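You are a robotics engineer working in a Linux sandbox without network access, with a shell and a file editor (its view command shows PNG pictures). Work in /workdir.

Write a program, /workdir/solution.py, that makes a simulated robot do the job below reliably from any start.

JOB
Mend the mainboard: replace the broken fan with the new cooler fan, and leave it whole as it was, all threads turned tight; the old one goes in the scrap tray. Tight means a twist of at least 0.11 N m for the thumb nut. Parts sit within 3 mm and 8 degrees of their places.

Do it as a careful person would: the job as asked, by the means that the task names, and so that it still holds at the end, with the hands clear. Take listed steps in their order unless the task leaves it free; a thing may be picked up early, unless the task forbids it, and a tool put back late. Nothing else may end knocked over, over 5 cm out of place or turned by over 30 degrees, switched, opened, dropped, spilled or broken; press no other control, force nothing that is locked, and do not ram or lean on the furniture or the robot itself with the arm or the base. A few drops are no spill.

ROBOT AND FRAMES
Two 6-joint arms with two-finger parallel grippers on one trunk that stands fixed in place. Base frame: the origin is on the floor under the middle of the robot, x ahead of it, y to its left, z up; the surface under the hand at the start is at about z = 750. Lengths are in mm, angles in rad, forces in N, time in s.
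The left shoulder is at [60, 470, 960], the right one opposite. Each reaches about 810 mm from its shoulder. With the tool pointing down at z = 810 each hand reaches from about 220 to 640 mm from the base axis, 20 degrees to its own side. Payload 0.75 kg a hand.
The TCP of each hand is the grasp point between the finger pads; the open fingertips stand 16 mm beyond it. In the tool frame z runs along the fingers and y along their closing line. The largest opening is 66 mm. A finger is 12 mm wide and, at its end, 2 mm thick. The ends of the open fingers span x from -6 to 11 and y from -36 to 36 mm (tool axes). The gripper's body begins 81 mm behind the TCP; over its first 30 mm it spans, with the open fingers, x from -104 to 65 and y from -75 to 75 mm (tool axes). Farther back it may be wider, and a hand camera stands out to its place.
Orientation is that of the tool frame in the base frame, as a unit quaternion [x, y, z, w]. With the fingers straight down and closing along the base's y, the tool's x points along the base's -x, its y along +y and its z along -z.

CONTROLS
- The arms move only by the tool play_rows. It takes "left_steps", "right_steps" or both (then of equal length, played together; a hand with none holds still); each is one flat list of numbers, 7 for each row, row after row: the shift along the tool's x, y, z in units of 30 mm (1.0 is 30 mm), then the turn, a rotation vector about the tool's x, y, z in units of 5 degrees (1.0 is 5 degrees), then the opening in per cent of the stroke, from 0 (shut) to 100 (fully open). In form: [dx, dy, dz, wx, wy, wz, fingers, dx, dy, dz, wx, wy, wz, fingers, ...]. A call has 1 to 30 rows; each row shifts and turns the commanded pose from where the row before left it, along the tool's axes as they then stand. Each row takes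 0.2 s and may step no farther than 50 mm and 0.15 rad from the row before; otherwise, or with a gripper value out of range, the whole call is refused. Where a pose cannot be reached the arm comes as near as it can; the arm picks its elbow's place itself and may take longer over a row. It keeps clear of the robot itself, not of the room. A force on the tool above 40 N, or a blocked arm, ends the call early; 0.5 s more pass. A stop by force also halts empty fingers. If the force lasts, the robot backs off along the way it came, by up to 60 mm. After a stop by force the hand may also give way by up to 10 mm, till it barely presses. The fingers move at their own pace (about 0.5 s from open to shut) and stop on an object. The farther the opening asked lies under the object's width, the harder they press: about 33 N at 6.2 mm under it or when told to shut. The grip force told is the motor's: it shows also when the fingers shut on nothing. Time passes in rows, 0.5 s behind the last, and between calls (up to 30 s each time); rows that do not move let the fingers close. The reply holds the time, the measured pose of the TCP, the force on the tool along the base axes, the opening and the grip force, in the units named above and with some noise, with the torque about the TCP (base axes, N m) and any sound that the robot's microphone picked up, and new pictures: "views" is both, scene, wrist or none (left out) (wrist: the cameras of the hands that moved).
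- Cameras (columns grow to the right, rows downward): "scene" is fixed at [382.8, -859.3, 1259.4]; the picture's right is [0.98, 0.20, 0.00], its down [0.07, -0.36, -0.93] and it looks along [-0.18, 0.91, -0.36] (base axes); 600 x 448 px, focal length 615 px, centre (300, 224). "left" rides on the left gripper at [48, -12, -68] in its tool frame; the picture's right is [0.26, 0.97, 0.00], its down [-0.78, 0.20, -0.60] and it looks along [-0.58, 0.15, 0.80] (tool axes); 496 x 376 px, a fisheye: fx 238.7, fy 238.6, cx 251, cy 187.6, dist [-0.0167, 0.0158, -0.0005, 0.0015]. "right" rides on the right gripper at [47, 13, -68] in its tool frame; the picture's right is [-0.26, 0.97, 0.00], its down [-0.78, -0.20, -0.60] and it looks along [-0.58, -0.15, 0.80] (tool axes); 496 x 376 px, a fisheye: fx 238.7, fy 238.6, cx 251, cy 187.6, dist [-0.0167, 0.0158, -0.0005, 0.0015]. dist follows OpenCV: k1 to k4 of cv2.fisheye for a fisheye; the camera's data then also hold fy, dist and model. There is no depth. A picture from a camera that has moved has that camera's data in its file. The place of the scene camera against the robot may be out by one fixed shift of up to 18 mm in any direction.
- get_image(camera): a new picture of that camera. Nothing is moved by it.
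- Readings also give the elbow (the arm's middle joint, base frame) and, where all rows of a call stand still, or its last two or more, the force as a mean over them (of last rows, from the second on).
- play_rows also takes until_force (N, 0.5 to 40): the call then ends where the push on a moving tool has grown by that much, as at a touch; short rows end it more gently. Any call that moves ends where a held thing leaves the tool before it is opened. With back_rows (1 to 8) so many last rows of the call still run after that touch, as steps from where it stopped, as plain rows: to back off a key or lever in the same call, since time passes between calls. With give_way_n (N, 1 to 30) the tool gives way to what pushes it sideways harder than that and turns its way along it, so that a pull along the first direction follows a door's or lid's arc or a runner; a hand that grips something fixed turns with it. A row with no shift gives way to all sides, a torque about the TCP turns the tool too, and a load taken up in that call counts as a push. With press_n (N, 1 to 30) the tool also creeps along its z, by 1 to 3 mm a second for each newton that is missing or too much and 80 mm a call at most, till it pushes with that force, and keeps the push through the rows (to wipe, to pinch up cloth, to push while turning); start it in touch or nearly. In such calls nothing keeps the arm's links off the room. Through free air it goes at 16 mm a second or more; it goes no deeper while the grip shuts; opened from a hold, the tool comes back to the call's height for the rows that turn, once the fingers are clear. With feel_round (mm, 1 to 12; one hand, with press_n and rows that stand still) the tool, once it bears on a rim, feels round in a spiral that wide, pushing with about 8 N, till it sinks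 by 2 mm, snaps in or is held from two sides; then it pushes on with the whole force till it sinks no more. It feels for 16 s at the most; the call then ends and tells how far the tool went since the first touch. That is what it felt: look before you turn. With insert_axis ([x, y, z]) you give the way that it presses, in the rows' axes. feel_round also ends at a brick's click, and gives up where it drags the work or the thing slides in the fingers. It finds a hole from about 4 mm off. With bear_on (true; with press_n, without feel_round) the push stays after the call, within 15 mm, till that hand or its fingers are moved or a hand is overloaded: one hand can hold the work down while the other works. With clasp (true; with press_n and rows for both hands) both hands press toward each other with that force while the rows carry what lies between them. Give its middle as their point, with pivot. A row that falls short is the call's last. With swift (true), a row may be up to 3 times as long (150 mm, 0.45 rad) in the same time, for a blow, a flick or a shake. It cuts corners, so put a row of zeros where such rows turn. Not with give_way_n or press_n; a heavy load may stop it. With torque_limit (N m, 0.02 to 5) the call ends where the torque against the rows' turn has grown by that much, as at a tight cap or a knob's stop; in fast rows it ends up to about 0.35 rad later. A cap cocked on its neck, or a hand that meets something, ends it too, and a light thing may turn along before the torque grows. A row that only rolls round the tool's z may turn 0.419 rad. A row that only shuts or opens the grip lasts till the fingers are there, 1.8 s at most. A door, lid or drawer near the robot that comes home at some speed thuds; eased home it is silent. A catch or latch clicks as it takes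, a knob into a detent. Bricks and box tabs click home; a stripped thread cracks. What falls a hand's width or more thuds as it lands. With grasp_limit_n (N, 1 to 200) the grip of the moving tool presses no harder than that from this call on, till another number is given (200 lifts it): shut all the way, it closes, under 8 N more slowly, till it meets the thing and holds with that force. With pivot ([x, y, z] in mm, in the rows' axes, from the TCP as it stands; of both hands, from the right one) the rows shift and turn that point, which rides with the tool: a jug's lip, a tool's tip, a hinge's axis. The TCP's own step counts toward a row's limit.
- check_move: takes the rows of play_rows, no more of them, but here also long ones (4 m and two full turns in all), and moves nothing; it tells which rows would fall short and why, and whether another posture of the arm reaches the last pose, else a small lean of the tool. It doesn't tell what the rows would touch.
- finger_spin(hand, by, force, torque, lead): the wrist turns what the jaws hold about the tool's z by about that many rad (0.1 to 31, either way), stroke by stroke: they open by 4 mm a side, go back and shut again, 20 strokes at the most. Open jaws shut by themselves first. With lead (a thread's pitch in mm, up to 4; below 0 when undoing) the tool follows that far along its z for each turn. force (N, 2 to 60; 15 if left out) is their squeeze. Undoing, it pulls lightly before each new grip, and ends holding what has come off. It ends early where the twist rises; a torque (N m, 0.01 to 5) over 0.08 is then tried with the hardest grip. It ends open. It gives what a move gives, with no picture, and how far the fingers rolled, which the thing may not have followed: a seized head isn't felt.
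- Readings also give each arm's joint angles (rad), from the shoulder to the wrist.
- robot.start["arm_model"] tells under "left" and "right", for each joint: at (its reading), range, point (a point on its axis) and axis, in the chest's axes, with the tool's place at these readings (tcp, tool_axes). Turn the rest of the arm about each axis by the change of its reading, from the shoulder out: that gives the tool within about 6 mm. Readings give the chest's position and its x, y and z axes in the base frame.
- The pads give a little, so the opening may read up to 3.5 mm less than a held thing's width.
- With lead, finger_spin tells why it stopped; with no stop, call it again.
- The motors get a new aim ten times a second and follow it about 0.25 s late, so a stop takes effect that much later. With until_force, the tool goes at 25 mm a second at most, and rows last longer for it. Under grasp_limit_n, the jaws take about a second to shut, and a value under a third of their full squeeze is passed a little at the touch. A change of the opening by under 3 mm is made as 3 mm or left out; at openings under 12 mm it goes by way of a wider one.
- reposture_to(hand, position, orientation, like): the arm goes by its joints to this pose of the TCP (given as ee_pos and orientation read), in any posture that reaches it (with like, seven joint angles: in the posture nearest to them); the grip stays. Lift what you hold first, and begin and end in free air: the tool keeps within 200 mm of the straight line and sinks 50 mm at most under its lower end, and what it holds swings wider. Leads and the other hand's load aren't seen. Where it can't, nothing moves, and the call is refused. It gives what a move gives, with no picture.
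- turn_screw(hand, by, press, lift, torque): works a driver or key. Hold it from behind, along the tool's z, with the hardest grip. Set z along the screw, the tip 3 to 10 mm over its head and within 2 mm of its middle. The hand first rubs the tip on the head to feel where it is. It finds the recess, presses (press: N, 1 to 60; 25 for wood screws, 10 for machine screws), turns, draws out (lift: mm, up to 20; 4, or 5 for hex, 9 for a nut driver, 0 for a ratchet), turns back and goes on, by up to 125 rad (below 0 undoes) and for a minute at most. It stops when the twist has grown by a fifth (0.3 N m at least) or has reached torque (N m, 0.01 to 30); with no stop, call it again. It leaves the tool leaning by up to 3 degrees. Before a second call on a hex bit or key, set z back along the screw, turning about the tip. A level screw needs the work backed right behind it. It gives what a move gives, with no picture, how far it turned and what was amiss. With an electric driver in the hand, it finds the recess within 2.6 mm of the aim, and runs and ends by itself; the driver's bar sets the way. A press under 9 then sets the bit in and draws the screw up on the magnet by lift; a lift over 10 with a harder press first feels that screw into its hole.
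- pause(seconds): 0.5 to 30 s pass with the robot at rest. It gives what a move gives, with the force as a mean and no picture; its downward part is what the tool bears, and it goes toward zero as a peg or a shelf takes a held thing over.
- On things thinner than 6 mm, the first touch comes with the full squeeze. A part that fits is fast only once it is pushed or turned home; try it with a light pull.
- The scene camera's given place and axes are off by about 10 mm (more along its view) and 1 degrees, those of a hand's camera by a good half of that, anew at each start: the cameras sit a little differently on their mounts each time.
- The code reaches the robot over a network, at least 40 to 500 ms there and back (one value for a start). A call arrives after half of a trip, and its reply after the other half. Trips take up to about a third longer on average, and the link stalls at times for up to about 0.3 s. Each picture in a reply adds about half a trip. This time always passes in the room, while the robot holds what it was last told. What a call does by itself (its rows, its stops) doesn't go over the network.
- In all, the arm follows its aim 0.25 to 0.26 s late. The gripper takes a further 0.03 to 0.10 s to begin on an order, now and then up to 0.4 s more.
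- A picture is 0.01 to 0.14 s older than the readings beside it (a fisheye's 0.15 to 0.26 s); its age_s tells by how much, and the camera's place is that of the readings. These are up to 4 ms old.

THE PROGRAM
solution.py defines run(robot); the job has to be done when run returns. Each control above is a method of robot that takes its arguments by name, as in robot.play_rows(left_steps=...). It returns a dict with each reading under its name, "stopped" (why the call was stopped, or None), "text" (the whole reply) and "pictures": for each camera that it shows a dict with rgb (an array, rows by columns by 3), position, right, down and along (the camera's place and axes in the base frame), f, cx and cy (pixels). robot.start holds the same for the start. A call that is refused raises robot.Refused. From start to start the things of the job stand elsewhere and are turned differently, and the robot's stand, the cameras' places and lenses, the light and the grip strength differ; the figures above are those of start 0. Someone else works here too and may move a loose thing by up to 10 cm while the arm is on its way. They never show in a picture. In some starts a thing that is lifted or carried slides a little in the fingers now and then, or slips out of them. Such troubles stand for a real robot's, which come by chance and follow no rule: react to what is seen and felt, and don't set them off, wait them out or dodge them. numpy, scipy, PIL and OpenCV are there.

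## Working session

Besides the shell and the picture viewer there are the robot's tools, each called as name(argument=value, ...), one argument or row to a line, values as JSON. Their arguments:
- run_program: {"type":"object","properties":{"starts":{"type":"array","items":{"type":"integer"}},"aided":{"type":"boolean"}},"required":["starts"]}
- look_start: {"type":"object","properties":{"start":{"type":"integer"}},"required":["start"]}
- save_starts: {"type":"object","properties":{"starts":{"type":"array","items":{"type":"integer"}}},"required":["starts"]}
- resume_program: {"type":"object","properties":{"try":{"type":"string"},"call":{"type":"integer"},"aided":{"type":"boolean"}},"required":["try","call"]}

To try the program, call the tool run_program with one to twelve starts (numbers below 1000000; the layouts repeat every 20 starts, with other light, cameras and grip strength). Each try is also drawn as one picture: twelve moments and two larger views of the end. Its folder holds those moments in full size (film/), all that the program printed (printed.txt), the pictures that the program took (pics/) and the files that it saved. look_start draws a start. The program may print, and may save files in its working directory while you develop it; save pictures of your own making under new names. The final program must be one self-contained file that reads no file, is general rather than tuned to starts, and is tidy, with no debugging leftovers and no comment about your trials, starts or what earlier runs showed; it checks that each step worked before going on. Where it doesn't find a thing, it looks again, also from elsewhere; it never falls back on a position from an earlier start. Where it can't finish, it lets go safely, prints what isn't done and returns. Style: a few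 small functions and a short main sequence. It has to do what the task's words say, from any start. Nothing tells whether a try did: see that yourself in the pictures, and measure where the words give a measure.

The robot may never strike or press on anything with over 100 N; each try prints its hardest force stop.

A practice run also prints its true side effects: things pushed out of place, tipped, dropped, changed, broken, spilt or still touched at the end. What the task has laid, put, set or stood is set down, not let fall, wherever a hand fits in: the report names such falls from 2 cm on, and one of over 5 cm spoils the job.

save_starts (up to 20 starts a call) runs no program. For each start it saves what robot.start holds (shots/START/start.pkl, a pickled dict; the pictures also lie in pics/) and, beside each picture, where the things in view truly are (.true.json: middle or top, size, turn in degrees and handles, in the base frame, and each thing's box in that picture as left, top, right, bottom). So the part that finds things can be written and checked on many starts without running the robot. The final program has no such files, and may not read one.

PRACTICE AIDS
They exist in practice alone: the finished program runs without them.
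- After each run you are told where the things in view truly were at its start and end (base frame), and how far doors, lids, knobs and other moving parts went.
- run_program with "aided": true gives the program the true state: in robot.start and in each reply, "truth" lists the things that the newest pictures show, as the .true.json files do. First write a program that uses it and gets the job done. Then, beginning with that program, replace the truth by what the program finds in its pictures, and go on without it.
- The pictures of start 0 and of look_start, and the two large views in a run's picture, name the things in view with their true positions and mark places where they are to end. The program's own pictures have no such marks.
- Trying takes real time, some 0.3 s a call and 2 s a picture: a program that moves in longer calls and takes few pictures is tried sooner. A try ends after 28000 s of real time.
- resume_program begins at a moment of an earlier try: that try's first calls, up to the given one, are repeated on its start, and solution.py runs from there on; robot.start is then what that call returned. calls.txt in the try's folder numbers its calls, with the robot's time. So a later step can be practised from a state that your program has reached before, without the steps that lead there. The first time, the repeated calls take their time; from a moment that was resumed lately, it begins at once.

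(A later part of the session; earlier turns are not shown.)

```bash
cd /workdir; python3 -c "
import json,pickle
for s in range(20):
    T={}
    for c in ['scene','left','right']:
        for t in json.load(open(f'shots/{s}/pics/000_{c}.true.json'))['things']:
            T[(t['name'],tuple(t.get('centre',t.get('top'))))]=t
    d=pickle.load(open(f'shots/{s}/start.pkl','rb'))
    print('==',s,d['left_ee_pos'],d['right_ee_pos'],d['pictures']['scene']['position'],d['pictures']['scene']['along'],d['chest position'])
    for (n,c),t in T.items():
        print('   ',n,c,t.get('size'),t.get('yaw'),t.get('foot_top_z'))
"; python3 -c "import cv2,scipy,numpy,PIL;print(cv2.__version__,scipy.__version__,numpy.__version__,PIL.__version__)"; python3 -c "import matplotlib"; python3 -c "import torch"; python3 -c "import sklearn"; which gcc g++ cc; free -g
```

```text
== 0 [351.8, 20.1, 991.7] [395.1, -469.6, 1034.7] [ 382.8 -859.3 1259.4] [-0.1847  0.9127 -0.3645] [-0.0, -0.0, 959.9]
    mainboard (288.0, -144.0, 805.0) [200.0, 190.0, 111.0] -90.0 [750.0, 861.0]
    cooler fan (345.0, 142.0, 757.0) [50.0, 50.0, 15.0] -86.0 [750.0, 765.0]
    air duct (288.0, -144.0, 820.0) [50.0, 50.0, 14.0] -90.0 [813.0, 827.0]
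    dust filter (288.0, -144.0, 831.0) [50.0, 50.0, 9.0] -90.0 [827.0, 836.0]
    fan grille (288.0, -144.0, 840.0) [50.0, 50.0, 8.0] -90.0 [836.0, 844.0]
    brass spacer (268.0, -124.0, 849.0) [13.0, 13.0, 10.0] -90.0 [844.0, 854.0]
    brass spacer (308.0, -164.0, 849.0) [13.0, 13.0, 10.0] -90.0 [844.0, 854.0]
    thumb nut (268.0, -124.0, 860.0) [18.0, 18.0, 12.0] -90.0 [854.0, 866.0]
    thumb nut (308.0, -164.0, 860.0) [18.0, 18.0, 12.0] -90.0 [854.0, 866.0]
    broken fan (288.0, -144.0, 805.0) [50.0, 50.0, 15.0] -90.0 [798.0, 813.0]
    scrap (265.0, 242.0, 754.0) [124.0, 114.0] 133.0 None
    hard drive (492.0, -35.0, 760.0) [102.0, 147.0, 20.0] -88.0 [750.0, 770.0]
    cross screwdriver (435.0, -455.0, 765.0) [204.0, 34.0, 31.0] -86.0 [750.0, 781.0]
    usb stick (500.0, -470.0, 754.0) [58.0, 18.0, 9.0] -80.0 [750.0, 759.0]
    dock erase button (559.0, -475.0, 777.0) None None None
    patch lead (502.0, 159.0, 753.0) None None None
== 1 [283.1, 52.7, 1042.4] [402.0, -331.9, 1036.3] [ 721.2  554.7 1051.2] [-0.6532 -0.7303 -0.1998] [-0.1, -0.0, 959.9]
    mainboard (326.0, -135.0, 805.0) [200.0, 190.0, 111.0] -95.0 [750.0, 861.0]
    cooler fan (387.0, 30.0, 757.0) [50.0, 50.0, 15.0] -86.0 [750.0, 765.0]
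    air duct (326.0, -135.0, 820.0) [50.0, 50.0, 14.0] -95.0 [813.0, 827.0]
    dust filter (326.0, -135.0, 831.0) [50.0, 50.0, 9.0] -95.0 [827.0, 836.0]
    fan grille (326.0, -135.0, 840.0) [50.0, 50.0, 8.0] -95.0 [836.0, 844.0]
    brass spacer (308.0, -113.0, 849.0) [13.0, 13.0, 10.0] -95.0 [844.0, 854.0]
    brass spacer (344.0, -157.0, 849.0) [13.0, 13.0, 10.0] -95.0 [844.0, 854.0]
    thumb nut (308.0, -113.0, 860.0) [18.0, 18.0, 12.0] -95.0 [854.0, 866.0]
    thumb nut (344.0, -157.0, 860.0) [18.0, 18.0, 12.0] -95.0 [854.0, 866.0]
    broken fan (326.0, -135.0, 805.0) [50.0, 50.0, 15.0] -95.0 [798.0, 813.0]
    scrap (340.0, 185.0, 754.0) [124.0, 114.0] -92.0 None
    hard drive (542.0, -395.0, 760.0) [102.0, 147.0, 20.0] -89.0 [750.0, 770.0]
    hard drive (543.0, -266.0, 760.0) [102.0, 147.0, 20.0] -91.0 [750.0, 770.0]
    scrap tray (340.0, 185.0, 765.0) [130.0, 120.0, 30.0] -92.0 [750.0, 780.0]
    cross screwdriver (485.0, -555.0, 765.0) [204.0, 34.0, 31.0] -86.0 [750.0, 781.0]
    dock clone button (609.0, -485.0, 777.0) None None None
== 2 [282.1, 62.1, 1062.9] [397.7, -333.5, 1029.0] [ 242.1 -698.2 1320.4] [ 0.1256  0.8409 -0.5264] [0.1, 0.0, 959.9]
    mainboard (394.0, -153.0, 805.0) [200.0, 190.0, 111.0] -89.0 [750.0, 861.0]
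    cooler fan (399.0, 84.0, 757.0) [50.0, 50.0, 15.0] -80.0 [750.0, 765.0]
    air duct (394.0, -153.0, 820.0) [50.0, 50.0, 14.0] -89.0 [813.0, 827.0]
    dust filter (394.0, -153.0, 831.0) [50.0, 50.0, 9.0] -89.0 [827.0, 836.0]
    fan grille (394.0, -153.0, 840.0) [50.0, 50.0, 8.0] -89.0 [836.0, 844.0]
    brass spacer (373.0, -134.0, 849.0) [13.0, 13.0, 10.0] -89.0 [844.0, 854.0]
    brass spacer (414.0, -173.0, 849.0) [13.0, 13.0, 10.0] -89.0 [844.0, 854.0]
    thumb nut (373.0, -134.0, 860.0) [18.0, 18.0, 12.0] -89.0 [854.0, 866.0]
    thumb nut (414.0, -173.0, 860.0) [18.0, 18.0, 12.0] -89.0 [854.0, 866.0]
    broken fan (394.0, -153.0, 805.0) [50.0, 50.0, 15.0] -89.0 [798.0, 813.0]
    scrap (403.0, 200.0, 754.0) [124.0, 114.0] -158.0 None
    hard drive (592.0, -345.0, 760.0) [102.0, 147.0, 20.0] -89.0 [750.0, 770.0]
    cross screwdriver (535.0, -505.0, 765.0) [204.0, 34.0, 31.0] -86.0 [750.0, 781.0]
    hard drive (593.0, -216.0, 760.0) [102.0, 147.0, 20.0] -91.0 [750.0, 770.0]
    scrap tray (403.0, 200.0, 765.0) [130.0, 120.0, 30.0] -158.0 [750.0, 780.0]
    dock clone button (659.0, -435.0, 777.0) None None None
== 3 [349.3, 43.7, 992.1] [405.1, -362.3, 1066.4] [ 234.4 -806.  1189.1] [ 0.0051  0.9512 -0.3085] [0.0, 0.1, 960.1]
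    mainboard (293.0, -142.0, 805.0) [200.0, 190.0, 111.0] -86.0 [750.0, 861.0]
    cooler fan (351.0, 83.0, 757.0) [50.0, 50.0, 15.0] -87.0 [750.0, 765.0]
    air duct (293.0, -142.0, 820.0) [50.0, 50.0, 14.0] -86.0 [813.0, 827.0]
    dust filter (293.0, -142.0, 831.0) [50.0, 50.0, 9.0] -86.0 [827.0, 836.0]
    fan grille (293.0, -142.0, 840.0) [50.0, 50.0, 8.0] -86.0 [836.0, 844.0]
    brass spacer (272.0, -123.0, 849.0) [13.0, 13.0, 10.0] -86.0 [844.0, 854.0]
    brass spacer (315.0, -161.0, 849.0) [13.0, 13.0, 10.0] -86.0 [844.0, 854.0]
    thumb nut (272.0, -123.0, 860.0) [18.0, 18.0, 12.0] -86.0 [854.0, 866.0]
    thumb nut (315.0, -161.0, 860.0) [18.0, 18.0, 12.0] -86.0 [854.0, 866.0]
    broken fan (293.0, -142.0, 805.0) [50.0, 50.0, 15.0] -86.0 [798.0, 813.0]
    scrap (290.0, 235.0, 754.0) [124.0, 114.0] -92.0 None
    patch lead (503.0, 109.0, 753.0) None None None
    hard drive (492.0, -85.0, 760.0) [102.0, 147.0, 20.0] -89.0 [750.0, 770.0]
    scrap tray (290.0, 235.0, 765.0) [130.0, 120.0, 30.0] -92.0 [750.0, 780.0]
    hard drive (492.0, -345.0, 760.0) [102.0, 147.0, 20.0] -89.0 [750.0, 770.0]
    right patch plug (568.0, 10.0, 757.0) [14.0, 14.0, 34.0] -90.0 [750.0, 764.0]
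== 4 [349.8, 37.6, 992.3] [366.6, -281.0, 1033.0] [  63.9 -707.5 1142.3] [ 0.4062  0.8748 -0.264 ] [-0.0, -0.0, 960.0]
    mainboard (326.0, -158.0, 805.0) [200.0, 190.0, 111.0] -108.0 [750.0, 861.0]
    cooler fan (397.0, 113.0, 757.0) [50.0, 50.0, 15.0] -87.0 [750.0, 765.0]
    air duct (326.0, -158.0, 820.0) [50.0, 50.0, 14.0] -108.0 [813.0, 827.0]
    dust filter (326.0, -158.0, 831.0) [50.0, 50.0, 9.0] -108.0 [827.0, 836.0]
    fan grille (326.0, -158.0, 840.0) [50.0, 50.0, 8.0] -108.0 [836.0, 844.0]
    brass spacer (313.0, -133.0, 849.0) [13.0, 13.0, 10.0] -108.0 [844.0, 854.0]
    brass spacer (339.0, -183.0, 849.0) [13.0, 13.0, 10.0] -108.0 [844.0, 854.0]
    thumb nut (313.0, -133.0, 860.0) [18.0, 18.0, 12.0] -108.0 [854.0, 866.0]
    thumb nut (339.0, -183.0, 860.0) [18.0, 18.0, 12.0] -108.0 [854.0, 866.0]
    broken fan (326.0, -158.0, 805.0) [50.0, 50.0, 15.0] -108.0 [798.0, 813.0]
    scrap (316.0, 245.0, 754.0) [124.0, 114.0] 124.0 None
    hard drive (542.0, -35.0, 760.0) [102.0, 147.0, 20.0] -88.0 [750.0, 770.0]
    scrap tray (316.0, 245.0, 765.0) [130.0, 120.0, 30.0] 124.0 [750.0, 780.0]
    hard drive (542.0, -295.0, 760.0) [102.0, 147.0, 20.0] -89.0 [750.0, 770.0]
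    patch lead (552.0, 159.0, 753.0) None None None
    cross screwdriver (485.0, -455.0, 765.0) [204.0, 34.0, 31.0] -86.0 [750.0, 781.0]
== 5 [351.5, -1.3, 991.5] [306.6, -422.5, 1075.9] [ 246.5 -882.3 1131.9] [ 0.2015  0.942  -0.2683] [0.1, -0.1, 960.1]
    mainboard (396.0, -343.0, 805.0) [200.0, 190.0, 111.0] -96.0 [750.0, 861.0]
    cooler fan (406.0, -118.0, 757.0) [50.0, 50.0, 15.0] -76.0 [750.0, 765.0]
    air duct (396.0, -343.0, 820.0) [50.0, 50.0, 14.0] -96.0 [813.0, 827.0]
    dust filter (396.0, -343.0, 831.0) [50.0, 50.0, 9.0] -96.0 [827.0, 836.0]
    fan grille (396.0, -343.0, 840.0) [50.0, 50.0, 8.0] -96.0 [836.0, 844.0]
    brass spacer (378.0, -321.0, 849.0) [13.0, 13.0, 10.0] -96.0 [844.0, 854.0]
    brass spacer (413.0, -365.0, 849.0) [13.0, 13.0, 10.0] -96.0 [844.0, 854.0]
    thumb nut (378.0, -321.0, 860.0) [18.0, 18.0, 12.0] -96.0 [854.0, 866.0]
    thumb nut (413.0, -365.0, 860.0) [18.0, 18.0, 12.0] -96.0 [854.0, 866.0]
    broken fan (396.0, -343.0, 805.0) [50.0, 50.0, 15.0] -96.0 [798.0, 813.0]
    scrap (413.0, 64.0, 754.0) [124.0, 114.0] 71.0 None
    scrap tray (413.0, 64.0, 765.0) [130.0, 120.0, 30.0] 71.0 [750.0, 780.0]
    patch lead (602.0, -41.0, 753.0) None None None
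    steel parts dish (590.0, 135.0, 771.0) [150.0, 146.0, 42.0] -90.0 [750.0, 792.0]
    left patch plug (668.0, -40.0, 757.0) [14.0, 14.0, 34.0] -90.0 [750.0, 764.0]
    hard drive (592.0, -235.0, 760.0) [102.0, 147.0, 20.0] -88.0 [750.0, 770.0]
== 6 [348.8, 45.3, 992.4] [344.8, -281.7, 1023.2] [ 536.3 -709.7 1089.2] [-0.2992  0.9329 -0.2003] [-0.1, 0.0, 960.1]
    mainboard (381.0, -109.0, 805.0) [200.0, 190.0, 111.0] -76.0 [750.0, 861.0]
    cooler fan (427.0, 89.0, 757.0) [50.0, 50.0, 15.0] -80.0 [750.0, 765.0]
    air duct (381.0, -109.0, 820.0) [50.0, 50.0, 14.0] -76.0 [813.0, 827.0]
    dust filter (381.0, -109.0, 831.0) [50.0, 50.0, 9.0] -76.0 [827.0, 836.0]
    fan grille (381.0, -109.0, 840.0) [50.0, 50.0, 8.0] -76.0 [836.0, 844.0]
    brass spacer (357.0, -94.0, 849.0) [13.0, 13.0, 10.0] -76.0 [844.0, 854.0]
    brass spacer (405.0, -124.0, 849.0) [13.0, 13.0, 10.0] -76.0 [844.0, 854.0]
    thumb nut (357.0, -94.0, 860.0) [18.0, 18.0, 12.0] -76.0 [854.0, 866.0]
    thumb nut (405.0, -124.0, 860.0) [18.0, 18.0, 12.0] -76.0 [854.0, 866.0]
    broken fan (381.0, -109.0, 805.0) [50.0, 50.0, 15.0] -76.0 [798.0, 813.0]
    scrap (432.0, 186.0, 754.0) [124.0, 114.0] 82.0 None
    scrap tray (432.0, 186.0, 765.0) [130.0, 120.0, 30.0] 82.0 [750.0, 780.0]
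    patch lead (603.0, 109.0, 753.0) None None None
    hard drive (592.0, -85.0, 760.0) [102.0, 147.0, 20.0] -89.0 [750.0, 770.0]
    hard drive (593.0, -216.0, 760.0) [102.0, 147.0, 20.0] -91.0 [750.0, 770.0]
    hard drive (592.0, -345.0, 760.0) [102.0, 147.0, 20.0] -89.0 [750.0, 770.0]
== 7 [287.5, -5.8, 991.8] [402.3, -390.9, 1086.1] [ 368.5 -814.5 1204.9] [-0.1285  0.9283 -0.3489] [0.2, -0.1, 960.1]
    mainboard (325.0, -176.0, 805.0) [200.0, 190.0, 111.0] -83.0 [750.0, 861.0]
    cooler fan (367.0, 8.0, 757.0) [50.0, 50.0, 15.0] -79.0 [750.0, 765.0]
    air duct (325.0, -176.0, 820.0) [50.0, 50.0, 14.0] -83.0 [813.0, 827.0]
    dust filter (325.0, -176.0, 831.0) [50.0, 50.0, 9.0] -83.0 [827.0, 836.0]
    fan grille (325.0, -176.0, 840.0) [50.0, 50.0, 8.0] -83.0 [836.0, 844.0]
    brass spacer (303.0, -158.0, 849.0) [13.0, 13.0, 10.0] -83.0 [844.0, 854.0]
    brass spacer (348.0, -193.0, 849.0) [13.0, 13.0, 10.0] -83.0 [844.0, 854.0]
    thumb nut (303.0, -158.0, 860.0) [18.0, 18.0, 12.0] -83.0 [854.0, 866.0]
    thumb nut (348.0, -193.0, 860.0) [18.0, 18.0, 12.0] -83.0 [854.0, 866.0]
    broken fan (325.0, -176.0, 805.0) [50.0, 50.0, 15.0] -83.0 [798.0, 813.0]
    scrap (340.0, 135.0, 754.0) [124.0, 114.0] -92.0 None
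    scrap tray (340.0, 135.0, 765.0) [130.0, 120.0, 30.0] -92.0 [750.0, 780.0]
    hard drive (542.0, -445.0, 760.0) [102.0, 147.0, 20.0] -89.0 [750.0, 770.0]
    patch lead (552.0, 9.0, 753.0) None None None
    hard drive (543.0, -316.0, 760.0) [102.0, 147.0, 20.0] -91.0 [750.0, 770.0]
    case screw (522.0, 173.0, 768.0) [7.0, 8.0, 9.0] 10.0 [764.0, 773.0]
== 8 [352.9, -2.2, 992.1] [311.2, -408.8, 1019.6] [ 205.1 -831.9 1174.9] [ 0.1433  0.9329 -0.3303] [-0.1, 0.1, 960.0]
    mainboard (322.0, -256.0, 805.0) [200.0, 190.0, 111.0] -107.0 [750.0, 861.0]
    cooler fan (370.0, 5.0, 757.0) [50.0, 50.0, 15.0] -82.0 [750.0, 765.0]
    air duct (322.0, -256.0, 820.0) [50.0, 50.0, 14.0] -107.0 [813.0, 827.0]
    dust filter (322.0, -256.0, 831.0) [50.0, 50.0, 9.0] -107.0 [827.0, 836.0]
    fan grille (322.0, -256.0, 840.0) [50.0, 50.0, 8.0] -107.0 [836.0, 844.0]
    brass spacer (308.0, -231.0, 849.0) [13.0, 13.0, 10.0] -107.0 [844.0, 854.0]
    brass spacer (335.0, -281.0, 849.0) [13.0, 13.0, 10.0] -107.0 [844.0, 854.0]
    thumb nut (308.0, -231.0, 860.0) [18.0, 18.0, 12.0] -107.0 [854.0, 866.0]
    thumb nut (335.0, -281.0, 860.0) [18.0, 18.0, 12.0] -107.0 [854.0, 866.0]
    broken fan (322.0, -256.0, 805.0) [50.0, 50.0, 15.0] -107.0 [798.0, 813.0]
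    scrap (352.0, 93.0, 754.0) [124.0, 114.0] -167.0 None
    scrap tray (352.0, 93.0, 765.0) [130.0, 120.0, 30.0] -167.0 [750.0, 780.0]
    patch lead (552.0, 9.0, 753.0) None None None
    steel parts dish (540.0, 185.0, 771.0) [150.0, 146.0, 42.0] -90.0 [750.0, 792.0]
    hard drive (542.0, -445.0, 760.0) [102.0, 147.0, 20.0] -89.0 [750.0, 770.0]
    left patch plug (618.0, 10.0, 757.0) [14.0, 14.0, 34.0] -90.0 [750.0, 764.0]
== 9 [284.6, 47.8, 1062.5] [339.7, -242.2, 1102.1] [ -42.6 -356.7 1470.8] [ 0.4542  0.4904 -0.7438] [0.1, 0.2, 960.0]
    mainboard (385.0, -126.0, 805.0) [200.0, 190.0, 111.0] -96.0 [750.0, 861.0]
    cooler fan (420.0, 58.0, 757.0) [50.0, 50.0, 15.0] -85.0 [750.0, 765.0]
    air duct (385.0, -126.0, 820.0) [50.0, 50.0, 14.0] -96.0 [813.0, 827.0]
    dust filter (385.0, -126.0, 831.0) [50.0, 50.0, 9.0] -96.0 [827.0, 836.0]
    fan grille (385.0, -126.0, 840.0) [50.0, 50.0, 8.0] -96.0 [836.0, 844.0]
    brass spacer (367.0, -104.0, 849.0) [13.0, 13.0, 10.0] -96.0 [844.0, 854.0]
    brass spacer (403.0, -148.0, 849.0) [13.0, 13.0, 10.0] -96.0 [844.0, 854.0]
    thumb nut (367.0, -104.0, 860.0) [18.0, 18.0, 12.0] -96.0 [854.0, 866.0]
    thumb nut (403.0, -148.0, 860.0) [18.0, 18.0, 12.0] -96.0 [854.0, 866.0]
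    broken fan (385.0, -126.0, 805.0) [50.0, 50.0, 15.0] -96.0 [798.0, 813.0]
    scrap (390.0, 235.0, 754.0) [124.0, 114.0] -92.0 None
    scrap tray (390.0, 235.0, 765.0) [130.0, 120.0, 30.0] -92.0 [750.0, 780.0]
    hard drive (593.0, -216.0, 760.0) [102.0, 147.0, 20.0] -91.0 [750.0, 770.0]
    hard drive (592.0, -345.0, 760.0) [102.0, 147.0, 20.0] -89.0 [750.0, 770.0]
    patch lead (603.0, 109.0, 753.0) None None None
== 10 [285.7, -32.9, 991.9] [287.6, -304.4, 1120.2] [  291.2 -1133.3  1280. ] [ 0.1127  0.9399 -0.3224] [-0.0, 0.2, 959.9]
    mainboard (450.0, -266.0, 805.0) [200.0, 190.0, 111.0] -88.0 [750.0, 861.0]
    cooler fan (504.0, -41.0, 757.0) [50.0, 50.0, 15.0] -83.0 [750.0, 765.0]
    air duct (450.0, -266.0, 820.0) [50.0, 50.0, 14.0] -88.0 [813.0, 827.0]
    dust filter (450.0, -266.0, 831.0) [50.0, 50.0, 9.0] -88.0 [827.0, 836.0]
    fan grille (450.0, -266.0, 840.0) [50.0, 50.0, 8.0] -88.0 [836.0, 844.0]
    brass spacer (429.0, -247.0, 849.0) [13.0, 13.0, 10.0] -88.0 [844.0, 854.0]
    brass spacer (471.0, -285.0, 849.0) [13.0, 13.0, 10.0] -88.0 [844.0, 854.0]
    thumb nut (429.0, -247.0, 860.0) [18.0, 18.0, 12.0] -88.0 [854.0, 866.0]
    thumb nut (471.0, -285.0, 860.0) [18.0, 18.0, 12.0] -88.0 [854.0, 866.0]
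    broken fan (450.0, -266.0, 805.0) [50.0, 50.0, 15.0] -88.0 [798.0, 813.0]
    scrap (440.0, 135.0, 754.0) [124.0, 114.0] -92.0 None
    scrap tray (440.0, 135.0, 765.0) [130.0, 120.0, 30.0] -92.0 [750.0, 780.0]
    patch lead (652.0, 9.0, 753.0) None None None
== 11 [347.0, 60.0, 1017.2] [300.3, -186.6, 1097.4] [ 541.9 -653.3 1053.2] [-0.409   0.9014 -0.1424] [0.0, -0.1, 960.1]
    mainboard (328.0, -119.0, 805.0) [200.0, 190.0, 111.0] -81.0 [750.0, 861.0]
    cooler fan (363.0, 71.0, 757.0) [50.0, 50.0, 15.0] -81.0 [750.0, 765.0]
    air duct (328.0, -119.0, 820.0) [50.0, 50.0, 14.0] -81.0 [813.0, 827.0]
    dust filter (328.0, -119.0, 831.0) [50.0, 50.0, 9.0] -81.0 [827.0, 836.0]
    fan grille (328.0, -119.0, 840.0) [50.0, 50.0, 8.0] -81.0 [836.0, 844.0]
    brass spacer (305.0, -103.0, 849.0) [13.0, 13.0, 10.0] -81.0 [844.0, 854.0]
    brass spacer (351.0, -136.0, 849.0) [13.0, 13.0, 10.0] -81.0 [844.0, 854.0]
    thumb nut (305.0, -103.0, 860.0) [18.0, 18.0, 12.0] -81.0 [854.0, 866.0]
    thumb nut (351.0, -136.0, 860.0) [18.0, 18.0, 12.0] -81.0 [854.0, 866.0]
    broken fan (328.0, -119.0, 805.0) [50.0, 50.0, 15.0] -81.0 [798.0, 813.0]
    scrap (340.0, 185.0, 754.0) [124.0, 114.0] -92.0 None
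    scrap tray (340.0, 185.0, 765.0) [130.0, 120.0, 30.0] -92.0 [750.0, 780.0]
    patch lead (553.0, 59.0, 753.0) None None None
    steel parts dish (540.0, 235.0, 771.0) [150.0, 146.0, 42.0] -90.0 [750.0, 792.0]
    left patch plug (618.0, 60.0, 757.0) [14.0, 14.0, 34.0] -90.0 [750.0, 764.0]
    hard drive (542.0, -135.0, 760.0) [102.0, 147.0, 20.0] -89.0 [750.0, 770.0]
== 12 [287.5, -7.9, 1019.7] [326.9, -260.4, 1114.8] [ 455.3 -725.  1111.4] [-0.2127  0.9453 -0.2474] [0.2, -0.2, 960.1]
    mainboard (381.0, -184.0, 805.0) [200.0, 190.0, 111.0] -89.0 [750.0, 861.0]
    cooler fan (404.0, 54.0, 757.0) [50.0, 50.0, 15.0] -79.0 [750.0, 765.0]
    air duct (381.0, -184.0, 820.0) [50.0, 50.0, 14.0] -89.0 [813.0, 827.0]
    dust filter (381.0, -184.0, 831.0) [50.0, 50.0, 9.0] -89.0 [827.0, 836.0]
    fan grille (381.0, -184.0, 840.0) [50.0, 50.0, 8.0] -89.0 [836.0, 844.0]
    brass spacer (361.0, -164.0, 849.0) [13.0, 13.0, 10.0] -89.0 [844.0, 854.0]
    brass spacer (402.0, -203.0, 849.0) [13.0, 13.0, 10.0] -89.0 [844.0, 854.0]
    thumb nut (361.0, -164.0, 860.0) [18.0, 18.0, 12.0] -89.0 [854.0, 866.0]
    thumb nut (402.0, -203.0, 860.0) [18.0, 18.0, 12.0] -89.0 [854.0, 866.0]
    broken fan (381.0, -184.0, 805.0) [50.0, 50.0, 15.0] -89.0 [798.0, 813.0]
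    scrap (390.0, 185.0, 754.0) [124.0, 114.0] -92.0 None
    scrap tray (390.0, 185.0, 765.0) [130.0, 120.0, 30.0] -92.0 [750.0, 780.0]
    patch lead (603.0, 59.0, 753.0) None None None
    hard drive (592.0, -135.0, 760.0) [102.0, 147.0, 20.0] -89.0 [750.0, 770.0]
    hard drive (593.0, -266.0, 760.0) [102.0, 147.0, 20.0] -91.0 [750.0, 770.0]
== 13 [349.7, 40.0, 1013.9] [368.7, -248.2, 1037.6] [ 834.5 -308.1 1354. ] [-0.6862  0.4057 -0.6038] [-0.2, -0.0, 960.0]
    mainboard (374.0, -131.0, 805.0) [200.0, 190.0, 111.0] -89.0 [750.0, 861.0]
    cooler fan (415.0, 64.0, 757.0) [50.0, 50.0, 15.0] -78.0 [750.0, 765.0]
    air duct (374.0, -131.0, 820.0) [50.0, 50.0, 14.0] -89.0 [813.0, 827.0]
    dust filter (374.0, -131.0, 831.0) [50.0, 50.0, 9.0] -89.0 [827.0, 836.0]
    fan grille (374.0, -131.0, 840.0) [50.0, 50.0, 8.0] -89.0 [836.0, 844.0]
    brass spacer (354.0, -111.0, 849.0) [13.0, 13.0, 10.0] -89.0 [844.0, 854.0]
    brass spacer (394.0, -151.0, 849.0) [13.0, 13.0, 10.0] -89.0 [844.0, 854.0]
    thumb nut (354.0, -111.0, 860.0) [18.0, 18.0, 12.0] -89.0 [854.0, 866.0]
    thumb nut (394.0, -151.0, 860.0) [18.0, 18.0, 12.0] -89.0 [854.0, 866.0]
    broken fan (374.0, -131.0, 805.0) [50.0, 50.0, 15.0] -89.0 [798.0, 813.0]
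    scrap (390.0, 235.0, 754.0) [124.0, 114.0] -92.0 None
    scrap tray (390.0, 235.0, 765.0) [130.0, 120.0, 30.0] -92.0 [750.0, 780.0]
    hard drive (593.0, -216.0, 760.0) [102.0, 147.0, 20.0] -91.0 [750.0, 770.0]
    hard drive (592.0, -345.0, 760.0) [102.0, 147.0, 20.0] -89.0 [750.0, 770.0]
    patch lead (602.0, 109.0, 753.0) None None None
    hard drive (592.0, -85.0, 760.0) [102.0, 147.0, 20.0] -88.0 [750.0, 770.0]
== 14 [351.4, 20.8, 991.8] [347.0, -310.7, 1101.0] [  44.4 -722.1 1132.7] [ 0.4339  0.8684 -0.2401] [0.1, 0.1, 960.0]
    mainboard (331.0, -149.0, 805.0) [200.0, 190.0, 111.0] -103.0 [750.0, 861.0]
    cooler fan (370.0, 155.0, 757.0) [50.0, 50.0, 15.0] -82.0 [750.0, 765.0]
    air duct (331.0, -149.0, 820.0) [50.0, 50.0, 14.0] -103.0 [813.0, 827.0]
    dust filter (331.0, -149.0, 831.0) [50.0, 50.0, 9.0] -103.0 [827.0, 836.0]
    fan grille (331.0, -149.0, 840.0) [50.0, 50.0, 8.0] -103.0 [836.0, 844.0]
    brass spacer (316.0, -125.0, 849.0) [13.0, 13.0, 10.0] -103.0 [844.0, 854.0]
    brass spacer (346.0, -173.0, 849.0) [13.0, 13.0, 10.0] -103.0 [844.0, 854.0]
    thumb nut (316.0, -125.0, 860.0) [18.0, 18.0, 12.0] -103.0 [854.0, 866.0]
    thumb nut (346.0, -173.0, 860.0) [18.0, 18.0, 12.0] -103.0 [854.0, 866.0]
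    broken fan (331.0, -149.0, 805.0) [50.0, 50.0, 15.0] -103.0 [798.0, 813.0]
    scrap (345.0, 249.0, 754.0) [124.0, 114.0] -172.0 None
    hard drive (542.0, -35.0, 760.0) [102.0, 147.0, 20.0] -88.0 [750.0, 770.0]
    scrap tray (345.0, 249.0, 765.0) [130.0, 120.0, 30.0] -172.0 [750.0, 780.0]
    patch lead (552.0, 159.0, 753.0) None None None
    hard drive (543.0, -166.0, 760.0) [102.0, 147.0, 20.0] -91.0 [750.0, 770.0]
    right patch plug (618.0, 60.0, 757.0) [14.0, 14.0, 34.0] -90.0 [750.0, 764.0]
== 15 [286.2, -23.8, 992.1] [306.0, -327.1, 1043.1] [ 304.9 -832.  1097.3] [-0.0533  0.9649 -0.2571] [0.0, 0.2, 960.1]
    mainboard (297.0, -286.0, 805.0) [200.0, 190.0, 111.0] -87.0 [750.0, 861.0]
    cooler fan (372.0, -90.0, 757.0) [50.0, 50.0, 15.0] -89.0 [750.0, 765.0]
    air duct (297.0, -286.0, 820.0) [50.0, 50.0, 14.0] -87.0 [813.0, 827.0]
    dust filter (297.0, -286.0, 831.0) [50.0, 50.0, 9.0] -87.0 [827.0, 836.0]
    fan grille (297.0, -286.0, 840.0) [50.0, 50.0, 8.0] -87.0 [836.0, 844.0]
    brass spacer (276.0, -267.0, 849.0) [13.0, 13.0, 10.0] -87.0 [844.0, 854.0]
    brass spacer (319.0, -305.0, 849.0) [13.0, 13.0, 10.0] -87.0 [844.0, 854.0]
    thumb nut (276.0, -267.0, 860.0) [18.0, 18.0, 12.0] -87.0 [854.0, 866.0]
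    thumb nut (319.0, -305.0, 860.0) [18.0, 18.0, 12.0] -87.0 [854.0, 866.0]
    broken fan (297.0, -286.0, 805.0) [50.0, 50.0, 15.0] -87.0 [798.0, 813.0]
    scrap (314.0, 104.0, 754.0) [124.0, 114.0] -2.0 None
    scrap tray (314.0, 104.0, 765.0) [130.0, 120.0, 30.0] -2.0 [750.0, 780.0]
    patch lead (502.0, 9.0, 753.0) None None None
    hard drive (493.0, -316.0, 760.0) [102.0, 147.0, 20.0] -91.0 [750.0, 770.0]
    hard drive (492.0, -185.0, 760.0) [102.0, 147.0, 20.0] -88.0 [750.0, 770.0]
    case screw (472.0, 173.0, 768.0) [7.0, 8.0, 9.0] 10.0 [764.0, 773.0]
== 16 [348.7, 52.0, 1035.6] [339.7, -243.1, 1038.6] [ 350.  -710.7 1137.2] [-0.0925  0.9424 -0.3215] [-0.1, 0.1, 960.2]
    mainboard (340.0, -144.0, 805.0) [200.0, 190.0, 111.0] -102.0 [750.0, 861.0]
    cooler fan (370.0, 105.0, 757.0) [50.0, 50.0, 15.0] -82.0 [750.0, 765.0]
    air duct (340.0, -144.0, 820.0) [50.0, 50.0, 14.0] -102.0 [813.0, 827.0]
    dust filter (340.0, -144.0, 831.0) [50.0, 50.0, 9.0] -102.0 [827.0, 836.0]
    fan grille (340.0, -144.0, 840.0) [50.0, 50.0, 8.0] -102.0 [836.0, 844.0]
    brass spacer (325.0, -120.0, 849.0) [13.0, 13.0, 10.0] -102.0 [844.0, 854.0]
    brass spacer (355.0, -168.0, 849.0) [13.0, 13.0, 10.0] -102.0 [844.0, 854.0]
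    thumb nut (325.0, -120.0, 860.0) [18.0, 18.0, 12.0] -102.0 [854.0, 866.0]
    thumb nut (355.0, -168.0, 860.0) [18.0, 18.0, 12.0] -102.0 [854.0, 866.0]
    broken fan (340.0, -144.0, 805.0) [50.0, 50.0, 15.0] -102.0 [798.0, 813.0]
    scrap (345.0, 217.0, 754.0) [124.0, 114.0] -49.0 None
    scrap tray (345.0, 217.0, 765.0) [130.0, 120.0, 30.0] -49.0 [750.0, 780.0]
    hard drive (543.0, -216.0, 760.0) [102.0, 147.0, 20.0] -91.0 [750.0, 770.0]
    patch lead (552.0, 109.0, 753.0) None None None
    hard drive (542.0, -345.0, 760.0) [102.0, 147.0, 20.0] -89.0 [750.0, 770.0]
    hard drive (542.0, -85.0, 760.0) [102.0, 147.0, 20.0] -88.0 [750.0, 770.0]
== 17 [285.1, -35.4, 991.7] [326.7, -415.4, 1121.6] [ 298.7 -854.9 1138.7] [ 0.0229  0.9633 -0.2674] [0.1, -0.0, 960.1]
    mainboard (346.0, -263.0, 805.0) [200.0, 190.0, 111.0] -84.0 [750.0, 861.0]
    cooler fan (390.0, -45.0, 757.0) [50.0, 50.0, 15.0] -86.0 [750.0, 765.0]
    air duct (346.0, -263.0, 820.0) [50.0, 50.0, 14.0] -84.0 [813.0, 827.0]
    dust filter (346.0, -263.0, 831.0) [50.0, 50.0, 9.0] -84.0 [827.0, 836.0]
    fan grille (346.0, -263.0, 840.0) [50.0, 50.0, 8.0] -84.0 [836.0, 844.0]
    brass spacer (324.0, -246.0, 849.0) [13.0, 13.0, 10.0] -84.0 [844.0, 854.0]
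    brass spacer (368.0, -281.0, 849.0) [13.0, 13.0, 10.0] -84.0 [844.0, 854.0]
    thumb nut (324.0, -246.0, 860.0) [18.0, 18.0, 12.0] -84.0 [854.0, 866.0]
    thumb nut (368.0, -281.0, 860.0) [18.0, 18.0, 12.0] -84.0 [854.0, 866.0]
    broken fan (346.0, -263.0, 805.0) [50.0, 50.0, 15.0] -84.0 [798.0, 813.0]
    scrap (340.0, 135.0, 754.0) [124.0, 114.0] -92.0 None
    scrap tray (340.0, 135.0, 765.0) [130.0, 120.0, 30.0] -92.0 [750.0, 780.0]
    patch lead (552.0, 9.0, 753.0) None None None
    hard drive (542.0, -185.0, 760.0) [102.0, 147.0, 20.0] -89.0 [750.0, 770.0]
    case screw (522.0, 173.0, 768.0) [7.0, 8.0, 9.0] 10.0 [764.0, 773.0]
    steel parts dish (540.0, 185.0, 771.0) [150.0, 146.0, 42.0] -90.0 [750.0, 792.0]
== 18 [287.5, 17.0, 1067.2] [389.1, -378.4, 1072.5] [ 278.7 -819.2 1162.5] [ 0.0176  0.9617 -0.2735] [-0.0, -0.0, 960.0]
    mainboard (338.0, -153.0, 805.0) [200.0, 190.0, 111.0] -79.0 [750.0, 861.0]
    cooler fan (370.0, 55.0, 757.0) [50.0, 50.0, 15.0] -82.0 [750.0, 765.0]
    air duct (338.0, -153.0, 820.0) [50.0, 50.0, 14.0] -79.0 [813.0, 827.0]
    dust filter (338.0, -153.0, 831.0) [50.0, 50.0, 9.0] -79.0 [827.0, 836.0]
    fan grille (338.0, -153.0, 840.0) [50.0, 50.0, 8.0] -79.0 [836.0, 844.0]
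    brass spacer (315.0, -137.0, 849.0) [13.0, 13.0, 10.0] -79.0 [844.0, 854.0]
    brass spacer (361.0, -169.0, 849.0) [13.0, 13.0, 10.0] -79.0 [844.0, 854.0]
    thumb nut (315.0, -137.0, 860.0) [18.0, 18.0, 12.0] -79.0 [854.0, 866.0]
    thumb nut (361.0, -169.0, 860.0) [18.0, 18.0, 12.0] -79.0 [854.0, 866.0]
    broken fan (338.0, -153.0, 805.0) [50.0, 50.0, 15.0] -79.0 [798.0, 813.0]
    scrap (340.0, 185.0, 754.0) [124.0, 114.0] -92.0 None
    hard drive (542.0, -395.0, 760.0) [102.0, 147.0, 20.0] -89.0 [750.0, 770.0]
    scrap tray (340.0, 185.0, 765.0) [130.0, 120.0, 30.0] -92.0 [750.0, 780.0]
    cross screwdriver (485.0, -555.0, 765.0) [204.0, 34.0, 31.0] -86.0 [750.0, 781.0]
    hard drive (543.0, -266.0, 760.0) [102.0, 147.0, 20.0] -91.0 [750.0, 770.0]
    dock clone button (609.0, -485.0, 777.0) None None None
== 19 [283.8, 48.7, 1060.6] [315.2, -274.3, 1117.8] [ 355.8 -726.5 1139. ] [-0.0363  0.9624 -0.2692] [-0.0, -0.1, 960.0]
    mainboard (388.0, -135.0, 805.0) [200.0, 190.0, 111.0] -86.0 [750.0, 861.0]
    cooler fan (432.0, 14.0, 757.0) [50.0, 50.0, 15.0] -85.0 [750.0, 765.0]
    air duct (388.0, -135.0, 820.0) [50.0, 50.0, 14.0] -86.0 [813.0, 827.0]
    dust filter (388.0, -135.0, 831.0) [50.0, 50.0, 9.0] -86.0 [827.0, 836.0]
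    fan grille (388.0, -135.0, 840.0) [50.0, 50.0, 8.0] -86.0 [836.0, 844.0]
    brass spacer (366.0, -117.0, 849.0) [13.0, 13.0, 10.0] -86.0 [844.0, 854.0]
    brass spacer (409.0, -153.0, 849.0) [13.0, 13.0, 10.0] -86.0 [844.0, 854.0]
    thumb nut (366.0, -117.0, 860.0) [18.0, 18.0, 12.0] -86.0 [854.0, 866.0]
    thumb nut (409.0, -153.0, 860.0) [18.0, 18.0, 12.0] -86.0 [854.0, 866.0]
    broken fan (388.0, -135.0, 805.0) [50.0, 50.0, 15.0] -86.0 [798.0, 813.0]
    scrap (390.0, 135.0, 754.0) [124.0, 114.0] -92.0 None
    scrap tray (390.0, 135.0, 765.0) [130.0, 120.0, 30.0] -92.0 [750.0, 780.0]
    patch lead (602.0, 9.0, 753.0) None None None
4.12.0 1.16.1 2.3.5 12.3.0
               total        used        free      shared  buff/cache   available
Mem:               3           0           3           0           0           3
Swap:              0           0           0Traceback (most recent call last):
  File "<string>", line 1, in <module>
    import matplotlib
ModuleNotFoundError: No module named 'matplotlib'
Traceback (most recent call last):
  File "<string>", line 1, in <module>
    import torch
ModuleNotFoundError: No module named 'torch'
Traceback (most recent call last):
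  File "<string>", line 1, in <module>
    import sklearn
ModuleNotFoundError: No module named 'sklearn'
which: no gcc in (/usr/local/sbin:/usr/local/bin:/usr/sbin:/usr/bin:/sbin:/bin)
which: no g++ in (/usr/local/sbin:/usr/local/bin:/usr/sbin:/usr/bin:/sbin:/bin)
which: no cc in (/usr/local/sbin:/usr/local/bin:/usr/sbin:/usr/bin:/sbin:/bin)
```

```bash
cd /workdir; mkdir -p v; python3 -c "
from PIL import Image,ImageDraw
for g in range(0,20,4):
  im=Image.new('RGB',(1592,448*4))
  for i in range(4):
    s=g+i
    im.paste(Image.open(f'shots/{s}/pics/000_scene.png'),(0,448*i))
    im.paste(Image.open(f'shots/{s}/pics/000_right.png'),(600,448*i))
    im.paste(Image.open(f'shots/{s}/pics/000_left.png'),(1096,448*i))
    ImageDraw.Draw(im).text((610,448*i+400),str(s))
  im.save(f'v/m{g}.png')
"
```

```text
(no output)
```

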